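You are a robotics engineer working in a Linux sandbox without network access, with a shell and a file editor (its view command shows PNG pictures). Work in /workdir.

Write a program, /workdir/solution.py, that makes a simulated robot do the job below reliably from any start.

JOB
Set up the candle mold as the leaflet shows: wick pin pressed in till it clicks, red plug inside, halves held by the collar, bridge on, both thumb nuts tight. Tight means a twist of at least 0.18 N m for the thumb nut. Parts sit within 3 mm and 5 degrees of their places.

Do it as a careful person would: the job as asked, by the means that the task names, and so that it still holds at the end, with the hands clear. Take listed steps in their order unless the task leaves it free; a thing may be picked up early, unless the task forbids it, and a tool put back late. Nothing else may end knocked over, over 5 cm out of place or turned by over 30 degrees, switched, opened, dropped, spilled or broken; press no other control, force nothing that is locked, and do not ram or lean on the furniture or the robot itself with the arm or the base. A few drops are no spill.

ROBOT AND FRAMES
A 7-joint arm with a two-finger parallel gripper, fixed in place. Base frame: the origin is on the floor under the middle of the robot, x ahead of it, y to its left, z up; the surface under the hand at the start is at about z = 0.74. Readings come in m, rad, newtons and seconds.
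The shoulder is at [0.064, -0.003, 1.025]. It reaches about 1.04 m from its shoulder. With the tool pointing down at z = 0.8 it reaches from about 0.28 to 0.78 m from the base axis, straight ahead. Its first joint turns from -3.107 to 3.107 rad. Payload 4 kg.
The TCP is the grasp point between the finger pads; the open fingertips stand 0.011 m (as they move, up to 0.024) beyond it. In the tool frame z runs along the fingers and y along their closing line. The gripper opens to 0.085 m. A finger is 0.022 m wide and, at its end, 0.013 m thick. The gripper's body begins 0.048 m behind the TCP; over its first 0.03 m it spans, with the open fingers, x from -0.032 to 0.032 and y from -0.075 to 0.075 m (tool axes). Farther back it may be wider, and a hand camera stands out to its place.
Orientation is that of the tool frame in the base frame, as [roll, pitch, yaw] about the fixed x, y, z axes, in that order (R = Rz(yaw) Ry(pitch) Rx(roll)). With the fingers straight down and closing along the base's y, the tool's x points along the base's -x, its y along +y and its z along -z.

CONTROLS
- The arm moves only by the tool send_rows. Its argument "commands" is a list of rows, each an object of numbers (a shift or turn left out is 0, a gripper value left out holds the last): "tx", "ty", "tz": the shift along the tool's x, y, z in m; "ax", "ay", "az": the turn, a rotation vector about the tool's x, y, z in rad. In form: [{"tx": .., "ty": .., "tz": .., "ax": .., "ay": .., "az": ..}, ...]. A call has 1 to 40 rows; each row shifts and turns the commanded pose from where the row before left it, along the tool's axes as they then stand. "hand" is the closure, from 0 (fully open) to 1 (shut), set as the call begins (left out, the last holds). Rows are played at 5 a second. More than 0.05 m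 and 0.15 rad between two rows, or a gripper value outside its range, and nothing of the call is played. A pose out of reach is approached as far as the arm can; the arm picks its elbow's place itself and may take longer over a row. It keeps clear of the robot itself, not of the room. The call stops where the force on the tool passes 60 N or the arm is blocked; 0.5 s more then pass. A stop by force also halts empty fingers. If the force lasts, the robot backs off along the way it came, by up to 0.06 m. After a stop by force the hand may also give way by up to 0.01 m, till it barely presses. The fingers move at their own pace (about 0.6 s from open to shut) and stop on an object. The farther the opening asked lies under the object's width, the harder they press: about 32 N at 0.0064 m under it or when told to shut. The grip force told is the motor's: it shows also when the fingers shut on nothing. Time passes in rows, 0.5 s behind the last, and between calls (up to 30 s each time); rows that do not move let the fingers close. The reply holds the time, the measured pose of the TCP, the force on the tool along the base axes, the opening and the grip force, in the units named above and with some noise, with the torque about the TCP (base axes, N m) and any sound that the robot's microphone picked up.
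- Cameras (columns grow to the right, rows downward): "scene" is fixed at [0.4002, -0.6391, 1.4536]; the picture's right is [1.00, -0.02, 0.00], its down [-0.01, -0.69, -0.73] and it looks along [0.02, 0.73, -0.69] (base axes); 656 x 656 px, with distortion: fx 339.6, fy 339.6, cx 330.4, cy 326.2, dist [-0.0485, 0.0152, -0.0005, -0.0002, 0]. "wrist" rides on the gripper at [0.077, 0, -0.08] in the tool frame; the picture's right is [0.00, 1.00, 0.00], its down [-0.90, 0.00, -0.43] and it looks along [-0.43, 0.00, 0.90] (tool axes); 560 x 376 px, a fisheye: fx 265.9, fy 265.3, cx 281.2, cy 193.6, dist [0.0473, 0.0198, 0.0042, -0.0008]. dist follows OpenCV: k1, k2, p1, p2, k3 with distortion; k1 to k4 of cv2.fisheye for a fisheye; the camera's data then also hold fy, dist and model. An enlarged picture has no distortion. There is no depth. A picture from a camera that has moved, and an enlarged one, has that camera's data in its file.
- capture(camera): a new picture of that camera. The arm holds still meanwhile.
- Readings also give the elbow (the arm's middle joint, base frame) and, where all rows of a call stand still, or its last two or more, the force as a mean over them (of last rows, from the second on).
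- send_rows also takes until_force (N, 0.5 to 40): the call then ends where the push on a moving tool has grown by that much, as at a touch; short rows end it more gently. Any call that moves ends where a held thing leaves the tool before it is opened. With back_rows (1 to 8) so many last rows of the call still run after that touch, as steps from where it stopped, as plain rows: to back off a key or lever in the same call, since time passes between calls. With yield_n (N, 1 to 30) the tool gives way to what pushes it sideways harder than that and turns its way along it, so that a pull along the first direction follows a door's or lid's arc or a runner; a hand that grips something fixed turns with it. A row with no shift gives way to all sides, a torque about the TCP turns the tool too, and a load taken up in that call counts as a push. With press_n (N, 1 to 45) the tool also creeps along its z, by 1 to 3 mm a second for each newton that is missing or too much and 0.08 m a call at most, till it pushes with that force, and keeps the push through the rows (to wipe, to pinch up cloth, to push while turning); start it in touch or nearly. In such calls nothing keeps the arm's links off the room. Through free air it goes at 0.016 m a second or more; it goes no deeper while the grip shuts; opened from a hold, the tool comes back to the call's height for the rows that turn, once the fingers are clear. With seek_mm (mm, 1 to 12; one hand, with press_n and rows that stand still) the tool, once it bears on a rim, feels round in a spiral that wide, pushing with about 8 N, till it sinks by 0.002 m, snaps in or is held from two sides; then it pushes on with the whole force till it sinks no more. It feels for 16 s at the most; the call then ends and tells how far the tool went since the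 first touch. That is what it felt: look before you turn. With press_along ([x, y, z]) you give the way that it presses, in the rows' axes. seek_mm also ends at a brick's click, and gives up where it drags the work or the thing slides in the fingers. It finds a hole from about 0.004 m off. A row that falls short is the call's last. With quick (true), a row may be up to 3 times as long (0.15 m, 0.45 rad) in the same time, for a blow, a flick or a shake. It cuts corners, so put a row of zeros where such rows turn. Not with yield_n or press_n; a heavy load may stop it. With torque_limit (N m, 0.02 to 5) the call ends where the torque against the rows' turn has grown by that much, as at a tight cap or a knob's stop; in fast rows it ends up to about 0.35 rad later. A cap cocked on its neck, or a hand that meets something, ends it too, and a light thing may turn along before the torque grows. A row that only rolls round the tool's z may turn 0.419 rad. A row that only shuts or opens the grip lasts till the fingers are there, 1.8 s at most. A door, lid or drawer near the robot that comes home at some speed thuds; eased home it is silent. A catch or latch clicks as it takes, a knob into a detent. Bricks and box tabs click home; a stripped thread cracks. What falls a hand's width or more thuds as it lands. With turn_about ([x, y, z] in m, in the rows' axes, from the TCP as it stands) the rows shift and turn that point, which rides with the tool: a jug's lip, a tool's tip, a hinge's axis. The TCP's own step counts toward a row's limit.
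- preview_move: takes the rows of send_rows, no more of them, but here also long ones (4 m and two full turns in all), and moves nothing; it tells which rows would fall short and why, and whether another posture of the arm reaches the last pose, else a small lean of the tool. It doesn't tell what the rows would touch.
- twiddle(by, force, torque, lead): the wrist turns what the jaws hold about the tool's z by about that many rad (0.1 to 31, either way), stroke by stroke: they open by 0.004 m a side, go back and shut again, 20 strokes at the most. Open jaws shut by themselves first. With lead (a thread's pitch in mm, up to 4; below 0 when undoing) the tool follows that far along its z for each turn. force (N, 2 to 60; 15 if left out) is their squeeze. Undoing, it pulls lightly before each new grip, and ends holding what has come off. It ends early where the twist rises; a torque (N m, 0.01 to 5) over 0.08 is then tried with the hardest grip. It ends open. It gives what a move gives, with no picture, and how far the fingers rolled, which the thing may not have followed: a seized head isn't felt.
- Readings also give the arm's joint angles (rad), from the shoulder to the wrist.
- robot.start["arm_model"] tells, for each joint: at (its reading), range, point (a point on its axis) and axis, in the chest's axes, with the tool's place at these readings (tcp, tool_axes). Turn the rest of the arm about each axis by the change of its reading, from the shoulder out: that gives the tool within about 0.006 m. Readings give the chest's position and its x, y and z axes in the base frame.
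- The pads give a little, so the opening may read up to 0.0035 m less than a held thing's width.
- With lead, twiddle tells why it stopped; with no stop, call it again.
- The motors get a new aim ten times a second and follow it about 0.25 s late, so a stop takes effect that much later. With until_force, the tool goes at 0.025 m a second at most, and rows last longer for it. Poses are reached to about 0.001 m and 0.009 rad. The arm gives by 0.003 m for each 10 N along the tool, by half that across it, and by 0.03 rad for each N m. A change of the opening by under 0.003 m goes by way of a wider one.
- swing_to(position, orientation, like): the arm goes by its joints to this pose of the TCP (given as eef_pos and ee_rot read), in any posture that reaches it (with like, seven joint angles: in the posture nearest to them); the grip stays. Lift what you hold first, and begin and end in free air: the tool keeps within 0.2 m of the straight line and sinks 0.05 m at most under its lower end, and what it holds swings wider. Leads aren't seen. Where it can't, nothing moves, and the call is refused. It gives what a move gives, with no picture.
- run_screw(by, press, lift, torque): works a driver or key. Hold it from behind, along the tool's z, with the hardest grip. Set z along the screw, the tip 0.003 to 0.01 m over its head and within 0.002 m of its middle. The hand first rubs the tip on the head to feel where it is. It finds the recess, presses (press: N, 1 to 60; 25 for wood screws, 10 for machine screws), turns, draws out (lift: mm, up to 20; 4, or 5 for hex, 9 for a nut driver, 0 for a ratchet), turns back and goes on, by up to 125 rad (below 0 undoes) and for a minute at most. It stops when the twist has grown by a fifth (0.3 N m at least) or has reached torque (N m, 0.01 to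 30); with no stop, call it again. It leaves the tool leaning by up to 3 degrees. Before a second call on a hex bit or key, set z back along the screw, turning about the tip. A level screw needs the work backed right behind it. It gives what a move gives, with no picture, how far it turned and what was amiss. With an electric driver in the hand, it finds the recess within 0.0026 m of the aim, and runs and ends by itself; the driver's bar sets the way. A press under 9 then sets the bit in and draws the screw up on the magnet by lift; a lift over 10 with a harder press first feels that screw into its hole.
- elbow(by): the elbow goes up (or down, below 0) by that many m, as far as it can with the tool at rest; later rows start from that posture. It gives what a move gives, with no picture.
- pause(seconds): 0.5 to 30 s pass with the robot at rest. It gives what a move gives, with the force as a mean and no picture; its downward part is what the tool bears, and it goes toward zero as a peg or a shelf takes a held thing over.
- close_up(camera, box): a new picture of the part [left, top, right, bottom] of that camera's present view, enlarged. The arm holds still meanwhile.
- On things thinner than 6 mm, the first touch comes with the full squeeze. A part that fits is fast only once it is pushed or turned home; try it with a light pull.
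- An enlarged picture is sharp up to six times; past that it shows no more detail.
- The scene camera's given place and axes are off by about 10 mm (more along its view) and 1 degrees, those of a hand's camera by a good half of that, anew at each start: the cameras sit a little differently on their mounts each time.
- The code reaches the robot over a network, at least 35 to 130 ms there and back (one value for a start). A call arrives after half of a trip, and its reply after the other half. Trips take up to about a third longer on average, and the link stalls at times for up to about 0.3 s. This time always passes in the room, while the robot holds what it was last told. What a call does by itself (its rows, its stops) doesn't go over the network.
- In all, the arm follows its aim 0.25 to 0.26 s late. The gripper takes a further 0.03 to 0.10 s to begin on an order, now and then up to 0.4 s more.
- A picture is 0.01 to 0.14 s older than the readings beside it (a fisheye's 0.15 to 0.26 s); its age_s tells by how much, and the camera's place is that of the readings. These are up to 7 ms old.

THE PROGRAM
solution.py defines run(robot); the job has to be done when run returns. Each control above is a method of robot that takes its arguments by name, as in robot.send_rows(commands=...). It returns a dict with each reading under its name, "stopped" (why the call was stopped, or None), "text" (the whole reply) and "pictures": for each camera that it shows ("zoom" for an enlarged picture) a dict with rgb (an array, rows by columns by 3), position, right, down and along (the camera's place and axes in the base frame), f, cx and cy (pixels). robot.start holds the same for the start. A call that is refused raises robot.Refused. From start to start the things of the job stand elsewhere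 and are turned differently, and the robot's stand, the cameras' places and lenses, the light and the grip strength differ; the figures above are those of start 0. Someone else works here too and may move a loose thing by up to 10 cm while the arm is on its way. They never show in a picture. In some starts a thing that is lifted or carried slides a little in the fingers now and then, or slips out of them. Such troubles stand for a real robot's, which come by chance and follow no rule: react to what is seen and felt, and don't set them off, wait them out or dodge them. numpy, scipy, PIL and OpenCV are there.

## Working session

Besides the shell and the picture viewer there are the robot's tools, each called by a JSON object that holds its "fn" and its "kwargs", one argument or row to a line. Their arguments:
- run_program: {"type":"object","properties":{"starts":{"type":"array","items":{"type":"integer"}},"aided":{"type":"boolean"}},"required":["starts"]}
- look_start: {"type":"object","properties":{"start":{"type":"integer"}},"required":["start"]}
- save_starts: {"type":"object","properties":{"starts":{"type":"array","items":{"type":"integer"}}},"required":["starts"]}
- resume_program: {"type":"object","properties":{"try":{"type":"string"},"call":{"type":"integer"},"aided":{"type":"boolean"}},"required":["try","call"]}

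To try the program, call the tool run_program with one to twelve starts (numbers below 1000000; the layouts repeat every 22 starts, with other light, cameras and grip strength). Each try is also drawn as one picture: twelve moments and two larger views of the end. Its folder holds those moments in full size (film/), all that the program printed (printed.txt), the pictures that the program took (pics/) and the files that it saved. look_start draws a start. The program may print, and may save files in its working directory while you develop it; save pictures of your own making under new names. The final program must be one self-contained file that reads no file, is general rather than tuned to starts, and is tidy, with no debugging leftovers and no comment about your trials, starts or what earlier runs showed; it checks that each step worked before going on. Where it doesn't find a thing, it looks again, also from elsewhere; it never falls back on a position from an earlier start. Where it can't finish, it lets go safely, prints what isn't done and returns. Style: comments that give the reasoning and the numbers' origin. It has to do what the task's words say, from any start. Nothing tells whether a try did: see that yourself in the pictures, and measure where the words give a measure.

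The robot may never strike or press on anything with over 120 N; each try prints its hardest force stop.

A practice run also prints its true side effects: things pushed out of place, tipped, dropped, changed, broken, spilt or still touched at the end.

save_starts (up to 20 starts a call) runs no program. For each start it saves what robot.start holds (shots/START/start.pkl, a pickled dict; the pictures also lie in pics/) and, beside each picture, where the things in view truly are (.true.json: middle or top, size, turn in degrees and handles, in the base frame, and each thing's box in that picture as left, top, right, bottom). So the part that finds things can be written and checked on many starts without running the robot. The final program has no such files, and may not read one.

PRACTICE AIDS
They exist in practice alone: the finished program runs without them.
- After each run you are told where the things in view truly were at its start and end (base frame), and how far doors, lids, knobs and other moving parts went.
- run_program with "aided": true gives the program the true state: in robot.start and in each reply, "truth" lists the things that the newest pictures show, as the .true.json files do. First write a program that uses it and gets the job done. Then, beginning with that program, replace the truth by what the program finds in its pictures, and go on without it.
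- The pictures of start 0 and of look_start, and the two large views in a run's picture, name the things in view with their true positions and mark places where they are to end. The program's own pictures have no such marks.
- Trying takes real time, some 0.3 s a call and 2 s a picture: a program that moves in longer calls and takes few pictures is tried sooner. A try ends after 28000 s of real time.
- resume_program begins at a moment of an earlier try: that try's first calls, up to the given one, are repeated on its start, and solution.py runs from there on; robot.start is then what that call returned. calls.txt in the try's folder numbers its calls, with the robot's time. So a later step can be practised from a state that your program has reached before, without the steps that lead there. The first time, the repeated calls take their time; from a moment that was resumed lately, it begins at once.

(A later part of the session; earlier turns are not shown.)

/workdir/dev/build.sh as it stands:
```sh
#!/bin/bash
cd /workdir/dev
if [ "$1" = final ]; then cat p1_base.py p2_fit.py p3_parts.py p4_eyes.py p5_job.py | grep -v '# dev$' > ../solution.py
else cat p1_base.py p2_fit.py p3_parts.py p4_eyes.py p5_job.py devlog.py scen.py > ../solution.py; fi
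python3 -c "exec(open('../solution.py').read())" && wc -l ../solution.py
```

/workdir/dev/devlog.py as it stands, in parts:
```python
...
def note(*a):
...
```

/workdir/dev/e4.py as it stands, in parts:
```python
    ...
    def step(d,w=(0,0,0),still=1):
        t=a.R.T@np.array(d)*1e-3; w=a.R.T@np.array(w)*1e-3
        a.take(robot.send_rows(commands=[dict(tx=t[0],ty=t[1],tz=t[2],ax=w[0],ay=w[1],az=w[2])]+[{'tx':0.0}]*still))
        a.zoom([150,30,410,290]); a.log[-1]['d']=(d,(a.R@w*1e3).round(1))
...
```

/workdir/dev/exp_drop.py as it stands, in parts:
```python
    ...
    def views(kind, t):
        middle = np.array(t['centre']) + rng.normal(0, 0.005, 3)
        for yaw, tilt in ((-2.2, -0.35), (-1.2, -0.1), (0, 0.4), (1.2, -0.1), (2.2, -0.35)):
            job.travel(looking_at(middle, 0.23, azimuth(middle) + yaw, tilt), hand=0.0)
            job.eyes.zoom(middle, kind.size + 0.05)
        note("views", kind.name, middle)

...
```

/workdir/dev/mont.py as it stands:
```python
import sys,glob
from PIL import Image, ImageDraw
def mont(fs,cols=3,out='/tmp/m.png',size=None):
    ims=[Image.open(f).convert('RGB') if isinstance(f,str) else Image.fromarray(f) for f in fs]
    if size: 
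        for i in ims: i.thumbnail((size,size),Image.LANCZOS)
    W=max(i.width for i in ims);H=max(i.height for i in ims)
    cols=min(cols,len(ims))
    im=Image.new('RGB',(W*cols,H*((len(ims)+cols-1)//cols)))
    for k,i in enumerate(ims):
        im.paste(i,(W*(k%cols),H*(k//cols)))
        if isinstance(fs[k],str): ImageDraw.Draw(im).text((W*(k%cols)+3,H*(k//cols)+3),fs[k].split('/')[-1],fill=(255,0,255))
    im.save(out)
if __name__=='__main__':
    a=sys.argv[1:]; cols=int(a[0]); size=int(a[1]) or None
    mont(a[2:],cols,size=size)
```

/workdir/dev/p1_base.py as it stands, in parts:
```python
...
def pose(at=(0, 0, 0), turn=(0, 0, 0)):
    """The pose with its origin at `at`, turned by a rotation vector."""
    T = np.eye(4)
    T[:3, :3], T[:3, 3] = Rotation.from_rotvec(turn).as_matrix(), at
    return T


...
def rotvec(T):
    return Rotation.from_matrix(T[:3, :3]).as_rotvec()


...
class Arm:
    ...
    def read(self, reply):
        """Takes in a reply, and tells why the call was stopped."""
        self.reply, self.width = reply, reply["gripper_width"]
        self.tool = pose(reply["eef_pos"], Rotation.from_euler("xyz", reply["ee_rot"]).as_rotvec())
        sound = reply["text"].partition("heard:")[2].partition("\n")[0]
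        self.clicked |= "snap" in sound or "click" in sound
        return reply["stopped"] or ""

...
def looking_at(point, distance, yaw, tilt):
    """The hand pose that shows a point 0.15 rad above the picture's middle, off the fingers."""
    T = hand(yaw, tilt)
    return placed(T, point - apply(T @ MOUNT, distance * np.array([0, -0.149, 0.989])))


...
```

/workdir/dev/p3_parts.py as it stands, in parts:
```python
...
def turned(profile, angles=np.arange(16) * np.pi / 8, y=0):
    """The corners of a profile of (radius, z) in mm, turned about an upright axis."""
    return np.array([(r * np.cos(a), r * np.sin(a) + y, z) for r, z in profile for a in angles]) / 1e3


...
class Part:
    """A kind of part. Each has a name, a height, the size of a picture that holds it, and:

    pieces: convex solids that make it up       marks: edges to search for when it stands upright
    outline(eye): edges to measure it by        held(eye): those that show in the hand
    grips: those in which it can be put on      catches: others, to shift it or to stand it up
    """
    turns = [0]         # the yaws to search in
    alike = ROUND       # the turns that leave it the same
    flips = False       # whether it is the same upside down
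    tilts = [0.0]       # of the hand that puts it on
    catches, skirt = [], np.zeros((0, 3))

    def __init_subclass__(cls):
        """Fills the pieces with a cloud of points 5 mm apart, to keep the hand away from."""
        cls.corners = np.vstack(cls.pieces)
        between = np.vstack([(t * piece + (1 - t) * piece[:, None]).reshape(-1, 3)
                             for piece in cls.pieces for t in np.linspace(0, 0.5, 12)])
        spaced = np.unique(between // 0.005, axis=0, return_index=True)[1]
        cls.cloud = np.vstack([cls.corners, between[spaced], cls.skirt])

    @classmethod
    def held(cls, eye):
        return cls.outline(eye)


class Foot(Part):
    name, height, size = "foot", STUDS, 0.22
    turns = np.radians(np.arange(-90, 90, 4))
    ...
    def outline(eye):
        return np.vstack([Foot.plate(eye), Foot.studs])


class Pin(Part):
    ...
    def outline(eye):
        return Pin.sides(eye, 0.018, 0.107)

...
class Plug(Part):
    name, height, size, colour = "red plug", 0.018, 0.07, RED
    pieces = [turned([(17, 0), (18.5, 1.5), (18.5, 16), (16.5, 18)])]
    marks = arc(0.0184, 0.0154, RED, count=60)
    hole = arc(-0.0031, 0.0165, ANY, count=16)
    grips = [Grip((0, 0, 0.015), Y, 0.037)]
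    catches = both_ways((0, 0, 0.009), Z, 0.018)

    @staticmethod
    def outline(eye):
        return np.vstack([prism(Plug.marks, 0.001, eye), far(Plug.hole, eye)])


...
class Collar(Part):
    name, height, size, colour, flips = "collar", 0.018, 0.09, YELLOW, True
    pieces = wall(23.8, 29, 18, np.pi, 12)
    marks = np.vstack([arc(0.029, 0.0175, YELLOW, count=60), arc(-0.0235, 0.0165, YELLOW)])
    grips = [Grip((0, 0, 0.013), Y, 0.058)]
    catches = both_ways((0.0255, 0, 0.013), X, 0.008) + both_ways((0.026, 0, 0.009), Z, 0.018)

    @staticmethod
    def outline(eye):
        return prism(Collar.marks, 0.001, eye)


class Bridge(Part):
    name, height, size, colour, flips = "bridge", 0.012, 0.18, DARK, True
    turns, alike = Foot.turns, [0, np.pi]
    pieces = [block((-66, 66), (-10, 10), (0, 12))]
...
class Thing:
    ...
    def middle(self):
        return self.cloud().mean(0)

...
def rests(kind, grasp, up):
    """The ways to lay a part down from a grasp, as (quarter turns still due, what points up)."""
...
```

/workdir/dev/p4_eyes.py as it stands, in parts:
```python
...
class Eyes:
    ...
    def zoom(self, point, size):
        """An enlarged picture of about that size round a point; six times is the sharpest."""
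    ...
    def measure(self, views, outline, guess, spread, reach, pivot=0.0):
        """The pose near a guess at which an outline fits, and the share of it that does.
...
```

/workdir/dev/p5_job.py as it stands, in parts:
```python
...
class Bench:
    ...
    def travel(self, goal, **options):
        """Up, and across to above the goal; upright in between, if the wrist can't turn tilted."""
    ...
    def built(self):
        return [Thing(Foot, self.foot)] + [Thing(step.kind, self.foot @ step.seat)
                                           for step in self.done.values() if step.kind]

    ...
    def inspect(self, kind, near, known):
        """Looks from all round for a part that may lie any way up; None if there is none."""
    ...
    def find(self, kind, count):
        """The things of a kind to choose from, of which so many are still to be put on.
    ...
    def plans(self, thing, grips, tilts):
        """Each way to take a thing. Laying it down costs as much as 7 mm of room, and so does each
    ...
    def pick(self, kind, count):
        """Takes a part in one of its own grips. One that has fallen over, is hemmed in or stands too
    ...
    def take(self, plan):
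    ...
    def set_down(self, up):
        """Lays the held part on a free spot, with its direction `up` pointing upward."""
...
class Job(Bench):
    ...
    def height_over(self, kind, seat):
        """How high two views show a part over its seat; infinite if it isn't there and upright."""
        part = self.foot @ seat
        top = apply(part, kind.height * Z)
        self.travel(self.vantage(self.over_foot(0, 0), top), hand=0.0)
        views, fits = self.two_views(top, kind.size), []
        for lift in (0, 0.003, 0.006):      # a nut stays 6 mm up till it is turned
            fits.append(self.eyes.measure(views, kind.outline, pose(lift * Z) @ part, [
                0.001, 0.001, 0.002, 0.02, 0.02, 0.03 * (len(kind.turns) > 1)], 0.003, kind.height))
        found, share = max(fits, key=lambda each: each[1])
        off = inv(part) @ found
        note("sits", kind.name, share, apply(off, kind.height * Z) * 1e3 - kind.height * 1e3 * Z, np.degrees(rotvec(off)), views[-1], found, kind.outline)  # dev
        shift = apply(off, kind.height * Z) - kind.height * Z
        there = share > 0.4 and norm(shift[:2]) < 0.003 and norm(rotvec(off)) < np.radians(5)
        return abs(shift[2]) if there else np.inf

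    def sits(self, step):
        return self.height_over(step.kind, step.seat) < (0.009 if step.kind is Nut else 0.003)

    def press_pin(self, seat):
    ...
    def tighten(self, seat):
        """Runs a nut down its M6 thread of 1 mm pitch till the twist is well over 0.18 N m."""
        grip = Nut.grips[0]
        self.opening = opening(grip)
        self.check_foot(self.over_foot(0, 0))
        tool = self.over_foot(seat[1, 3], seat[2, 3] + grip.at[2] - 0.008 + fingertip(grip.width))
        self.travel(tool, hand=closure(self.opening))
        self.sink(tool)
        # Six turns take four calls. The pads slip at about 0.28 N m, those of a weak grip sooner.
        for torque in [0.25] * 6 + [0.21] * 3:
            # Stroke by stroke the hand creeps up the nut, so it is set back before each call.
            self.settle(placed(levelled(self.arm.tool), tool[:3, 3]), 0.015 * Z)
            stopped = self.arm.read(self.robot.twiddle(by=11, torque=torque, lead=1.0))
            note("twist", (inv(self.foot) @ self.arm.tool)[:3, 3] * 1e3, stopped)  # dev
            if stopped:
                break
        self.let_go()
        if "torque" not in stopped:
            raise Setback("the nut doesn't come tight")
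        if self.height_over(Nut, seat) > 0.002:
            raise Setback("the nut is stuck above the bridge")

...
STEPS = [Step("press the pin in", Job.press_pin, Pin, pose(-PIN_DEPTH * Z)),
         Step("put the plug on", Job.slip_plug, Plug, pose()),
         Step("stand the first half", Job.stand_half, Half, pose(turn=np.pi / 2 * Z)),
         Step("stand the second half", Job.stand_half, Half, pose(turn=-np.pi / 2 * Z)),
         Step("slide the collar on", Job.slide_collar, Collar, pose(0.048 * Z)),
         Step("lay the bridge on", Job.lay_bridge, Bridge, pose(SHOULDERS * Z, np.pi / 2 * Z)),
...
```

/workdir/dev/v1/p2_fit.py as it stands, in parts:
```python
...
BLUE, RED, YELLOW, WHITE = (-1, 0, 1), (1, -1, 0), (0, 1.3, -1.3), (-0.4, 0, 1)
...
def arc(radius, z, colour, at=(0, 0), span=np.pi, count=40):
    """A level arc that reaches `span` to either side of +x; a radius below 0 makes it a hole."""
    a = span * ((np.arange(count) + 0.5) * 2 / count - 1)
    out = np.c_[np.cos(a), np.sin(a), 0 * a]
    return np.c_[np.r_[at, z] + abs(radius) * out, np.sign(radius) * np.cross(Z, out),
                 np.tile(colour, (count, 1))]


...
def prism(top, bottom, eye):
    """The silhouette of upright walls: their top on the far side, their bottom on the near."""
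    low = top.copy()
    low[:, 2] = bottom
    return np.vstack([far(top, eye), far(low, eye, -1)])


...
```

View /tmp/m.png

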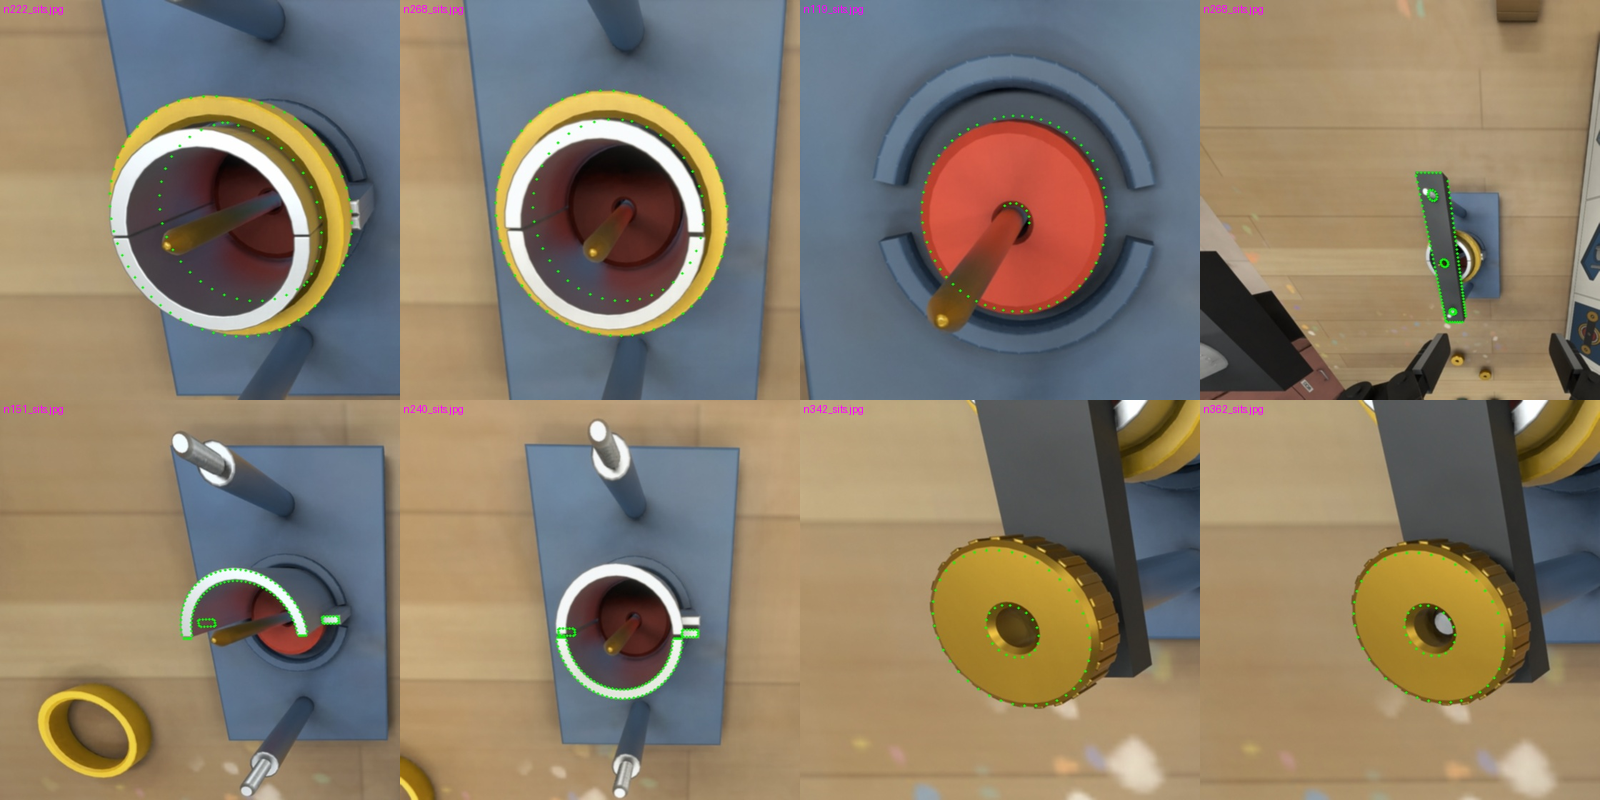

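```bash
cd /workdir/dev && python3 - <<'E'
s=open('p3_parts.py').read()
s=s.replace("""    outline(eye): edges to measure it by        held(eye): those that show in the hand
""","""    outline(eye): edges to measure it by        held, seated: those that show in the hand, in place
""")
s=s.replace("""    @classmethod
    def held(cls, eye):
        return cls.outline(eye)

""","""    @classmethod
    def held(cls, eye):
        return cls.outline(eye)

    seated = held

""")
s=s.replace("""    marks = np.vstack([arc(0.029, 0.0175, YELLOW, count=60), arc(-0.0235, 0.0165, YELLOW)])
""","""    rim = arc(0.029, 0.0175, YELLOW, count=60)
    marks = np.vstack([rim, arc(-0.0235, 0.0165, YELLOW)])
""")
s=s.replace("""        return prism(Collar.marks, 0.001, eye)
""","""        return prism(Collar.marks, 0.001, eye)

    @staticmethod
    def seated(eye):
        return prism(Collar.rim, 0.001, eye)
""")
open('p3_parts.py','w').write(s)
s=open('p5_job.py').read()
s=s.replace("fits.append(self.eyes.measure(views, kind.outline, pose(lift","fits.append(self.eyes.measure(views, kind.seated, pose(lift")
s=s.replace("np.degrees(rotvec(off)), views[-1], found, kind.outline)","np.degrees(rotvec(off)), views[-1], found, kind.seated)")
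s=s.replace("""        return self.height_over(step.kind, step.seat) < (0.009 if step.kind is Nut else 0.003)
""","""        \"\"\"The views tell heights to 1.5 mm; a part that is caught on a rim stays 5 mm up or more.\"\"\"
        return self.height_over(step.kind, step.seat) < 0.0035 + 0.006 * (step.kind is Nut)
""")
s=s.replace("if self.height_over(Nut, seat) > 0.002:","if self.height_over(Nut, seat) > 0.003:")
open('p5_job.py','w').write(s)
E
cat > scen.py <<'E'
def _scenario(rng):
    del STEPS[2:]
    STEPS.reverse(); old=Job.do
    def do(s,step):
        if step.kind is Plug:
            th=s.find(Plug,1)[0]
            p=max(s.plans(th,Plug.grips,[0.95]),key=lambda p:p.merit)
            up=[u for d,u in rests(Plug,p.grasp,Z) if abs(u[2])<.1][0]
            s.take(p._replace(up=up)); s.set_down(up)
            known=s.built()+[t for t in s.loose if t is not th]
            th=s.inspect(Plug,th.middle(),known)
            ax=th.pose[:3,2]
            for sg in (1,-1):
                s.travel(looking_at(th.middle(),0.16,np.arctan2(sg*ax[1],sg*ax[0]),0.9)); s.eyes.zoom(th.middle(),0.05)
            s.unsure[Plug]=th.middle(); s.find=lambda k,c:[th]
            s.pick(Plug,1); s.set_down(Z)
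        s.done[step.name]=step
    Job.do=do
E
./build.sh
```

```text
1589 ../solution.py
```

{"fn": "run_program", "kwargs": {
  "starts": [27],
  "aided": true
}}

```text
start 27: the program crashed; ended at 49 s after 27 calls; force stops 0; side effects: none; picture: runs/022_start27/film.png
truly, at the start (base frame, m): mold plug middle [0.565, 0.315, 0.749], turned 2.0 degrees; mold half middle [0.663, 0.315, 0.78], turned -106.0 degrees; mold half middle [0.549, 0.154, 0.78], turned -177.0 degrees; mold collar middle [0.539, 0.071, 0.749], turned -14.0 degrees; wick bridge middle [0.737, -0.037, 0.746], turned 122.0 degrees; wick pin middle [0.759, 0.406, 0.804], turned 180.0 degrees; thumb nut middle [0.634, -0.074, 0.748], turned 40.0 degrees; thumb nut middle [0.636, -0.135, 0.748], turned 12.0 degrees
truly, at the end (base frame, m): mold plug middle [0.565, 0.315, 0.749], turned 2.0 degrees; mold half middle [0.663, 0.315, 0.78], turned -106.0 degrees; mold half middle [0.549, 0.154, 0.78], turned -177.0 degrees; mold collar middle [0.539, 0.071, 0.749], turned -14.0 degrees; wick bridge middle [0.737, -0.037, 0.746], turned 122.0 degrees; wick pin middle [0.759, 0.406, 0.804], turned 180.0 degrees; thumb nut middle [0.634, -0.074, 0.748], turned 40.0 degrees; thumb nut middle [0.636, -0.135, 0.748], turned 12.0 degrees; mold foot middle [0.69, 0.17, 0.799], turned -90.0 degrees
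Traceback (most recent call last):
  File "solution.py", line 1569, in run
    try: _run(_P)
         ~~~~^^^^
  File "solution.py", line 1497, in run
    job.do(step)
    ~~~~~~^^^^^^
  File "solution.py", line 1579, in do
    up=[u for d,u in rests(Plug,p.grasp,Z) if abs(u[2])<.1][0]
       ~~~~~~~~~~~~~~~~~~~~~~~~~~~~~~~~~~~~~~~~~~~~~~~~~~~~^^^
IndexError: list index out of range
```

```bash
cd /workdir/dev && sed -i 's/\[0.95\]/[1.0]/' scen.py && ./build.sh
```

```text
1589 ../solution.py
```

{"fn": "run_program", "kwargs": {
  "starts": [27],
  "aided": true
}}

```text
start 27: the program ran to its end; ended at 223 s after 106 calls; force stops 0; side effects: none; picture: runs/023_start27/film.png
truly, at the start (base frame, m): mold plug middle [0.565, 0.315, 0.749], turned 2.0 degrees; mold half middle [0.663, 0.315, 0.78], turned -106.0 degrees; mold half middle [0.549, 0.154, 0.78], turned -177.0 degrees; mold collar middle [0.539, 0.071, 0.749], turned -14.0 degrees; wick bridge middle [0.737, -0.037, 0.746], turned 122.0 degrees; wick pin middle [0.759, 0.406, 0.804], turned 180.0 degrees; thumb nut middle [0.634, -0.074, 0.748], turned 40.0 degrees; thumb nut middle [0.636, -0.135, 0.748], turned 12.0 degrees
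truly, at the end (base frame, m): mold plug middle [0.56, 0.349, 0.749], turned 157.0 degrees; mold half middle [0.663, 0.315, 0.78], turned -106.0 degrees; mold half middle [0.549, 0.154, 0.78], turned -177.0 degrees; mold collar middle [0.539, 0.071, 0.749], turned -14.0 degrees; wick bridge middle [0.737, -0.037, 0.746], turned 122.0 degrees; wick pin middle [0.759, 0.406, 0.804], turned 180.0 degrees; thumb nut middle [0.634, -0.074, 0.748], turned 40.0 degrees; thumb nut middle [0.636, -0.135, 0.748], turned 12.0 degrees; mold foot middle [0.69, 0.17, 0.799], turned -90.0 degrees
The mold is set up.
```

```bash
cd /workdir/runs/023_start27 && cut -c1-220 notes.txt | tail -n +2; ls pics | grep zoom | tr '\n' ' '; python3 /workdir/dev/mont.py 4 400 $(ls pics/*zoom.png | tail -n 14 | head -n 8)
```

```text
[15 t=32] calib 0.844 [0.69 0.17 0.76] [[ 0.   -0.9  -0.44  0.07] [ 1.    0.    0.01  0.  ] [-0.   -0.44  0.9  -0.07] [ 0.    0.    0.    1.  ]]
[27 t=48] search red plug 0.823 [0.57 0.32]
[27 t=48] search wick pin 0.774 [0.76 0.41]
[27 t=48] step put the plug on
[27 t=48] take red plug -0.002 [0.57 0.32 0.74] tilt 1.000 Grip(at=(0, 0, 0.015), across=array([0., 1., 0.]), width=0.037, bonus=0.0) [ 1.  0. -0.]
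[29 t=56] sight red plug 0.912 [-0.7  -0.65  0.  ] | err [-0.7  0.   0.2] tilt 0.0/0
[33 t=64] sight red plug 0.926 [0.45 0.26 0.  ] | err [-0.3  0.3  0.2] tilt 0.0/0
[37 t=69] shut red plug 0.037
[37 t=69] spot 0.016 [0.56 0.31 0.76]
[54 t=114] views red plug [0.56 0.32 0.76]
[54 t=114] located red plug 0.967 [np.float64(0.885), np.float64(0.883)] [ 0.99 -0.14  0.  ] | err [0.  0.  0.4] tilt 89.8/90
[60 t=132] take red plug -0.002 [0.57 0.32 0.76] tilt 1.000 Grip(at=(0, 0, 0.015), across=array([0., 1., 0.]), width=0.037, bonus=0.0) [0. 0. 1.]
[66 t=146] shut red plug 0.037
[66 t=146] spot 0.017 [0.56 0.35 0.74]
[84 t=180] views red plug [0.56 0.35 0.75]
[84 t=180] located red plug 0.971 [np.float64(1.179), np.float64(1.178)] [-0.01  0.    1.  ] | err [ 0.2 -0.4  0.1] tilt 0.8/0
[84 t=180] take red plug 0.008 [0.56 0.35 0.74] tilt 0.000 Grip(at=(0, 0, 0.015), across=array([0., 1., 0.]), width=0.037, bonus=0.0) None
[86 t=188] sight red plug 0.985 [-0.01  0.05  0.  ] | err [ 0.1 -0.2  0.1] tilt 0.0/0
[90 t=195] sight red plug 1.000 [ 0.33 -0.33  0.  ] | err [ 0.5 -0.5  0.1] tilt 0.0/0
[97 t=204] shut red plug 0.037
[98 t=204] hold red plug 0.926 0.897 [-0.18 -0.06  0.  ] [-0.  0. -0.] | err [ 0.3 -0.4  0.1] tilt 0.0/0
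[98 t=204] spot 0.018 [0.56 0.35 0.74]
[104 t=219] step press the pin in
009_zoom.json 009_zoom.png 011_zoom.json 011_zoom.png 014_zoom.json 014_zoom.png 016_zoom.json 016_zoom.png 019_zoom.json 019_zoom.png 036_zoom.json 036_zoom.png 041_zoom.json 041_zoom.png 059_zoom.json 059_zoom.png 061_zoom.json 061_zoom.png 064_zoom.json 064_zoom.png 066_zoom.json 066_zoom.png 069_zoom.json 069_zoom.png 072_zoom.json 072_zoom.png 077_zoom.json 077_zoom.png 094_zoom.json 094_zoom.png 098_zoom.json 098_zoom.png 101_zoom.json 101_zoom.png 103_zoom.json 103_zoom.png 106_zoom.json 106_zoom.png 108_zoom.json 108_zoom.png 113_zoom.json 113_zoom.png 121_zoom.json 121_zoom.png 
```

View /tmp/m.png

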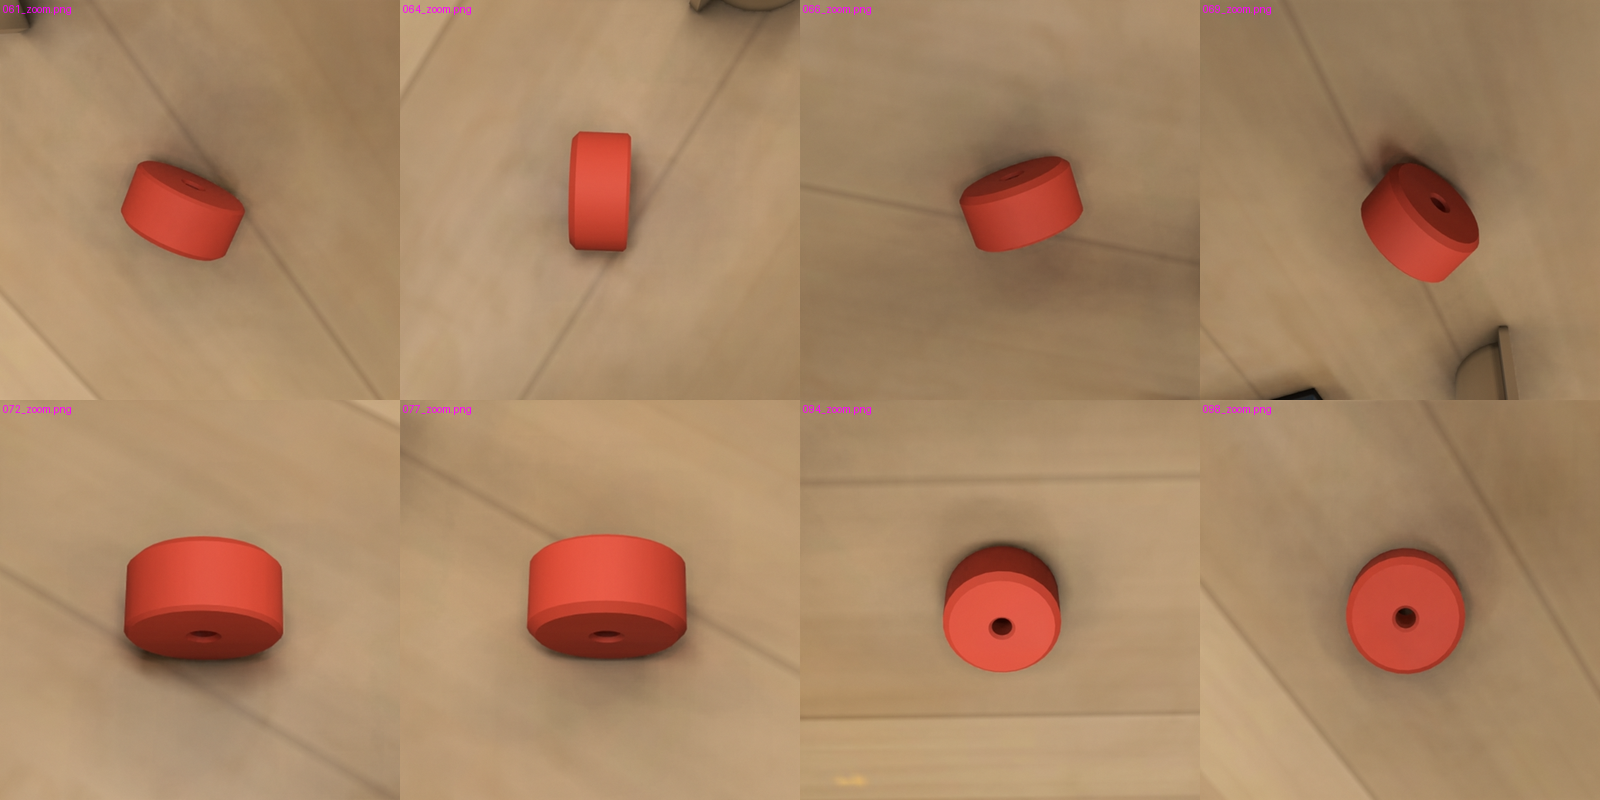

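```bash
cd /workdir/dev && python3 - <<'E'
s=open('p3_parts.py').read()
s=s.replace("""    name, height, size, colour = "red plug", 0.018, 0.07, RED
    pieces = [turned([(17, 0), (18.5, 1.5), (18.5, 16), (16.5, 18)])]""","""    name, height, size, colour, flips = "red plug", 0.018, 0.07, RED, True
    pieces = [turned([(16.5, 0), (18.5, 2), (18.5, 16), (16.5, 18)])]""")
s=s.replace("prism(Plug.marks, 0.001, eye)","prism(Plug.marks, 0.002, eye)")
open('p3_parts.py','w').write(s)
E
cat > scen.py <<'E'
def _scenario(rng):
    STEPS[:]=[s for s in STEPS if s.kind]
    names=[k.name for k in (Pin,Plug,Half,Collar,Bridge,Nut)]
    for k in rng.choice(6,3,replace=False,p=np.array([2,1,2,1,1,1.5])/8.5):
        ph=[('check_foot',0),('check_foot',1),('present',2),('bring',0),('bring',2),('lower',0)][rng.choice(6,p=[.2,.2,.25,.15,.1,.1])]
        _INJ.append([names[k],*ph,round(rng.uniform(.1,1),2)])
    note('inject',str(_INJ))
E
./build.sh
```

```text
1578 ../solution.py
```

{"fn": "run_program", "kwargs": {
  "starts": [70,71,72,73],
  "aided": true
}}

```text
start 70: the program ran to its end; ended at 1947 s after 1085 calls; force stops 0; side effects: pillar half1 was dropped, not set down; picture: runs/024_start70/film.png
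truly, at the start (base frame, m): mold plug middle [0.625, 0.286, 0.749], turned 128.0 degrees; mold half middle [0.861, 0.322, 0.78], turned -104.0 degrees; mold half middle [0.636, 0.146, 0.78], turned 152.0 degrees; mold collar middle [0.562, 0.003, 0.749], turned -15.0 degrees; wick bridge middle [0.763, -0.125, 0.746], turned -1.0 degrees; wick pin middle [0.809, 0.356, 0.804], turned 180.0 degrees; thumb nut middle [0.6, -0.083, 0.748], turned 32.0 degrees; thumb nut middle [0.601, -0.173, 0.748], turned -80.0 degrees; mold foot middle [0.74, 0.12, 0.799], turned -90.0 degrees
truly, at the end (base frame, m): mold plug middle [0.739, 0.119, 0.765], turned 80.0 degrees; mold half middle [0.594, 0.145, 0.78], turned 119.0 degrees; mold half middle [0.672, 0.316, 0.78], turned 159.0 degrees; mold collar middle [0.562, 0.003, 0.749], turned -15.0 degrees; wick bridge middle [0.763, -0.125, 0.746], turned -1.0 degrees; wick pin middle [0.739, 0.117, 0.803], turned 90.0 degrees; thumb nut middle [0.6, -0.083, 0.748], turned 32.0 degrees; thumb nut middle [0.601, -0.173, 0.748], turned -80.0 degrees; mold foot middle [0.739, 0.12, 0.799], turned -90.0 degrees
press the pin in: the wick pin slipped out of the fingers
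press the pin in: no wick pin is to be seen
press the pin in: no wick pin is to be seen
stand the second half: the mold half isn't where it was
stand the second half: the mold half slipped out of the fingers
stand the second half: the mold half slipped out of the fingers
stand the second half: the mold half slipped out of the fingers
stand the second half: the mold half slipped out of the fingers
stand the second half: the mold half slipped out of the fingers
stand the first half: something is in the way
stand the first half: the mold half doesn't go on
stand the first half: the arm didn't get there
stand the first half: something is in the way
stand the first half: the arm didn't get there
stand the first half: the arm didn't get there
stand the first half: the mold half isn't where it was
Not done: stand the first half; stand the second half; slide the collar on; lay the bridge on; start the first nut; start the second nut

start 71: the program ran to its end; ended at 800 s after 494 calls; force stops 0; side effects: none; picture: runs/024_start71/film.png
truly, at the start (base frame, m): mold plug middle [0.565, 0.315, 0.749], turned 2.0 degrees; mold half middle [0.663, 0.315, 0.78], turned -106.0 degrees; mold half middle [0.549, 0.154, 0.78], turned -177.0 degrees; mold collar middle [0.539, 0.071, 0.749], turned -14.0 degrees; wick bridge middle [0.737, -0.037, 0.746], turned 122.0 degrees; wick pin middle [0.759, 0.406, 0.804], turned 180.0 degrees; thumb nut middle [0.634, -0.074, 0.748], turned 40.0 degrees; thumb nut middle [0.636, -0.135, 0.748], turned 12.0 degrees; mold foot middle [0.69, 0.17, 0.799], turned -90.0 degrees
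truly, at the end (base frame, m): mold plug middle [0.689, 0.17, 0.765], turned -30.0 degrees; mold half middle [0.689, 0.158, 0.796], turned -90.0 degrees; mold half middle [0.689, 0.182, 0.796], turned 90.0 degrees; mold collar middle [0.689, 0.17, 0.813], turned -14.0 degrees; wick bridge middle [0.688, 0.169, 0.842], turned 90.0 degrees; wick pin middle [0.688, 0.17, 0.803], turned -180.0 degrees; thumb nut middle [0.688, 0.222, 0.862], turned 50.0 degrees; thumb nut middle [0.688, 0.118, 0.862], turned -170.0 degrees; mold foot middle [0.688, 0.17, 0.799], turned -90.0 degrees; clay wheel bead middle [0.63, -0.235, 0.748], turned -70.0 degrees
press the pin in: the pin doesn't click into its hole
put the plug on: the red plug slipped out of the fingers
lay the bridge on: the bridge slipped out of the fingers
start the first nut: the thumb nut slipped out of the fingers
The mold is set up.

start 72: the program ran to its end; ended at 395 s after 212 calls; force stops 0; side effects: none; picture: runs/024_start72/film.png
truly, at the start (base frame, m): mold plug middle [0.597, 0.23, 0.749], turned 171.0 degrees; mold half middle [0.472, 0.075, 0.78], turned -29.0 degrees; mold half middle [0.494, -0.029, 0.78], turned -172.0 degrees; mold collar middle [0.531, -0.119, 0.749], turned 102.0 degrees; wick bridge middle [0.72, -0.164, 0.746], turned 47.0 degrees; wick pin middle [0.708, 0.256, 0.804], turned -180.0 degrees; thumb nut middle [0.628, -0.14, 0.748], turned 121.0 degrees; thumb nut middle [0.582, -0.248, 0.748], turned 151.0 degrees
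truly, at the end (base frame, m): mold plug middle [0.597, 0.23, 0.749], turned 171.0 degrees; mold half middle [0.472, 0.075, 0.78], turned -29.0 degrees; mold half middle [0.494, -0.029, 0.78], turned -172.0 degrees; mold collar middle [0.531, -0.119, 0.749], turned 102.0 degrees; wick bridge middle [0.72, -0.164, 0.746], turned 47.0 degrees; wick pin middle [0.434, 0.23, 0.743], turned -120.0 degrees; thumb nut middle [0.628, -0.14, 0.748], turned 121.0 degrees; thumb nut middle [0.582, -0.248, 0.748], turned 151.0 degrees; mold foot middle [0.64, 0.02, 0.799], turned -90.0 degrees
press the pin in: the pin doesn't click into its hole
press the pin in: the pin doesn't click into its hole
press the pin in: the pin doesn't click into its hole
press the pin in: the pin doesn't click into its hole
press the pin in: the wick pin slipped out of the fingers
press the pin in: no wick pin is to be seen
press the pin in: the wick pin slipped out of the fingers
Not done: press the pin in; put the plug on; stand the first half; stand the second half; slide the collar on; lay the bridge on; start the first nut; start the second nut

start 73: the program ran to its end; ended at 884 s after 562 calls; force stops 0; side effects: none; picture: runs/024_start73/film.png
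truly, at the start (base frame, m): mold plug middle [0.562, 0.385, 0.749], turned 123.0 degrees; mold half middle [0.548, 0.464, 0.78], turned 51.0 degrees; mold half middle [0.624, 0.318, 0.78], turned -118.0 degrees; mold collar middle [0.465, 0.122, 0.749], turned -101.0 degrees; wick bridge middle [0.663, 0.012, 0.746], turned 17.0 degrees; wick pin middle [0.709, 0.406, 0.804], turned 180.0 degrees; thumb nut middle [0.541, -0.064, 0.748], turned -72.0 degrees; thumb nut middle [0.654, -0.065, 0.748], turned -147.0 degrees
truly, at the end (base frame, m): mold plug middle [0.639, 0.169, 0.765], turned 73.0 degrees; mold half middle [0.64, 0.158, 0.796], turned -90.0 degrees; mold half middle [0.64, 0.18, 0.796], turned 90.0 degrees; mold collar middle [0.64, 0.169, 0.813], turned -140.0 degrees; wick bridge middle [0.639, 0.17, 0.842], turned -90.0 degrees; wick pin middle [0.64, 0.17, 0.803], turned 79.0 degrees; thumb nut middle [0.64, 0.118, 0.862], turned -102.0 degrees; thumb nut middle [0.64, 0.222, 0.862], turned -156.0 degrees; mold foot middle [0.64, 0.17, 0.799], turned -90.0 degrees; clay wheel bead middle [0.58, -0.235, 0.748], turned -70.0 degrees; clay bowl bead middle [0.67, -0.235, 0.751], turned -70.0 degrees; leaflet middle [0.882, 0.074, 0.873], turned -84.0 degrees
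put the plug on: the red plug slipped out of the fingers
stand the first half: the mold half slipped out of the fingers
slide the collar on: the collar isn't where it was
lay the bridge on: the bridge slipped out of the fingers
The mold is set up.
```

```bash
cd /workdir/runs/024_start72; grep -v search notes.txt | cut -c1-200 | head -90
```

```text
[0 t=0] inject [['red plug', 'check_foot', 1, 0.37], ['mold half', 'present', 2, 0.34], ['collar', 'lower', 0, 0.44]]
[15 t=32] calib 0.837 [0.64 0.02 0.76] [[ 0.01 -0.9  -0.44  0.08] [ 1.    0.01 -0.    0.  ] [ 0.01 -0.44  0.9  -0.07] [ 0.    0.    0.    1.  ]]
[27 t=48] step press the pin in
[27 t=48] take wick pin 0.006 [0.71 0.26 0.75] tilt -0.500 Grip(at=(0, 0, 0.0915), across=array([0., 1., 0.]), width=0.005, bonus=0.0) None
[32 t=65] sight wick pin 0.983 [ 0.89 -0.68  0.02] | err [ 0.3 -0.2 -0.9] tilt 1.7/2
[36 t=70] sight wick pin 0.833 [0.11 0.24 0.  ] | err [ 0.4  0.1 -0.9] tilt 1.7/2
[42 t=78] shut wick pin 0.005
[43 t=78] hold wick pin 0.838 0.838 [10.37  0.3   0.  ] [ 0.07 -0.   -0.  ] | err [-3.3  9.7 -1.1] tilt 1.6/2
[48 t=90] foot 0.839 [1.1  0.22 0.  ] 0.839 | err [ 1.2  0.1 -0.4] tilt 0.0/0
[50 t=92] hold wick pin 1.000 1.000 [ -1.18  -0.14 -10.26] [-0.19 -2.72 -0.  ] | err [  5.6  -1.8 -10.2] tilt 2.8/0
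[54 t=98] hold wick pin 0.963 0.975 [ 0.4   0.05 -0.43] [ 0.12 -0.2   0.  ] | err [  5.8  -1.7 -11.6] tilt 0.6/3
[58 t=103] pin [0. 0. 0.] [-0.08  0.16 -4.81] [0.0, -0.2, -0.2]
[59 t=105] pressed 0.372 [0.5, -1.2, 7.0] False
[59 t=105] setback press the pin in the pin doesn't click into its hole
[59 t=105] step press the pin in
[62 t=108] foot 0.788 [-0.97 -0.15  0.  ] 0.803 | err [ 0.2 -0.  -0.4] tilt 0.0/0
[64 t=110] hold wick pin 1.000 1.000 [-0.92 -0.08 -0.39] [-0.03  0.83 -0.  ] | err [  5.5  -3.  -11.4] tilt 1.0/4
[67 t=116] hold wick pin 0.925 0.925 [ 0.22 -0.7  -0.23] [-0.43 -0.19 -0.  ] | err [  5.6  -3.3 -12.4] tilt 0.5/3
[71 t=121] pin [0. 0. 0.] [ 0.4   0.58 -5.46] [1.1, 0.3, -0.5]
[72 t=122] pressed -0.309 [-0.5, -0.8, 4.9] False
[72 t=122] setback press the pin in the pin doesn't click into its hole
[72 t=122] step press the pin in
[75 t=126] foot 0.788 [0.2  0.29 0.  ] 0.788 | err [ 0.4  0.3 -0.4] tilt 0.0/0
[77 t=127] hold wick pin 1.000 1.000 [-0.79  0.6  -0.38] [0.37 0.73 0.  ] | err [  5.6  -3.6 -12.7] tilt 0.8/4
[82 t=136] hold wick pin 0.925 0.925 [-0.08  0.13 -0.39] [0.08 0.04 0.  ] | err [  6.5  -3.1 -12.2] tilt 0.5/3
[88 t=142] pin [0. 0. 0.] [-0.01 -0.71 -4.27] [0.2, 0.2, -1.1]
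[89 t=144] pressed -0.396 [-1.5, 0.0, 8.7] False
[89 t=144] setback press the pin in the pin doesn't click into its hole
[89 t=144] step press the pin in
[92 t=147] foot 0.833 [ 0.57 -0.53  0.  ] 0.818 | err [ 1.  -0.2 -0.4] tilt 0.0/0
[94 t=149] hold wick pin 1.000 1.000 [-1.66 -0.   -0.17] [ 0.02  1.01 -0.  ] | err [  5.5  -2.8 -11.9] tilt 0.9/4
[98 t=156] hold wick pin 0.925 0.925 [ 0.09  0.01 -0.08] [-0.02 -0.13 -0.  ] | err [  5.7  -3.5 -12. ] tilt 0.2/3
[104 t=163] pin [0. 0. 0.] [ 0.23  0.27 -4.22] [0.1, 0.1, -0.1]
[105 t=165] pressed -0.366 [-1.0, 0.1, 7.4] False
[105 t=165] setback press the pin in the pin doesn't click into its hole
[105 t=165] step press the pin in
[108 t=168] foot 0.818 [-0.14  0.35  0.  ] 0.803 | err [ 0.8  0.1 -0.4] tilt 0.0/0
[110 t=170] hold wick pin 1.000 1.000 [-0.64  0.   -0.4 ] [0.03 0.56 0.  ] | err [  5.8  -3.6 -12.1] tilt 0.4/3
[111 t=176] setback press the pin in the wick pin slipped out of the fingers
[115 t=181] foot 0.962 [-0.48  0.18  0.  ] 0.962 | err [ 0.3  0.3 -0.4] tilt 0.0/0
[127 t=198] step press the pin in
[127 t=198] traces wick pin [(0.107, array([ 0.67, -0.39,  0.75])), (0.088, array([ 0.6 , -0.45,  0.77])), (0.071, array([0.96, 0.03, 0.77])), (0.031, array([ 0.61, -0.25,  0.84]))]
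[137 t=226] views wick pin [ 0.61 -0.25  0.84]
[137 t=226] located wick pin 0.207 [np.float64(0.0), np.float64(3.0)] [-0.85  0.48 -0.23] | err [-136.6 -452.5   21.6] tilt 103.1/99
[147 t=250] views wick pin [0.96 0.03 0.77]
[147 t=250] located wick pin 0.203 [np.float64(0.0), np.float64(1.0)] [ 0.11 -0.71  0.69] | err [212.3  -4.8 100.8] tilt 46.1/99
[158 t=277] views wick pin [ 0.67 -0.39  0.75]
[158 t=277] located wick pin 0.063 [np.float64(0.0), np.float64(0.0)] [-0.13  0.98 -0.14] | err [ -88.3 -423.6   15.3] tilt 98.0/99
[168 t=302] views wick pin [ 0.6  -0.45  0.77]
[168 t=302] located wick pin 0.036 [np.float64(1.0), np.float64(2.0)] [ 0.76 -0.64 -0.05] | err [-138.7 -465.8   14. ] tilt 92.6/99
[168 t=302] setback press the pin in no wick pin is to be seen
[171 t=309] foot 0.962 [-0.37 -0.58  0.  ] 0.962 | err [-0.  -0.3 -0.4] tilt 0.0/0
[183 t=323] step press the pin in
[183 t=323] traces wick pin [(0.024, array([0.72, 0.04, 0.75])), (0.014, array([0.71, 0.25, 0.77])), (0.005, array([0.74, 0.16, 0.84])), (0.002, array([0.65, 0.09, 0.84]))]
[194 t=352] views wick pin [0.72 0.04 0.75]
[194 t=352] located wick pin 0.782 [np.float64(6.0), np.float64(2.0)] [ 0.04 -0.99 -0.16] | err [ 0.3 -0.8  0. ] tilt 99.1/99
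[194 t=352] take wick pin -0.007 [0.68 0.08 0.76] tilt -0.000 Grip(at=(0, 0, 0.0915), across=array([0., 1., 0.]), width=0.005, bonus=0.0) [-1. -0.  0.]
[206 t=375] shut wick pin 0.005
[206 t=375] spot 0.016 [0.39 0.26 0.74]
    !! [209 t=386] ['STOP stopped in row 28: the held thing left the tool; the commanded pose is now the measured one']
[209 t=386] setback press the pin in the wick pin slipped out of the fingers
```

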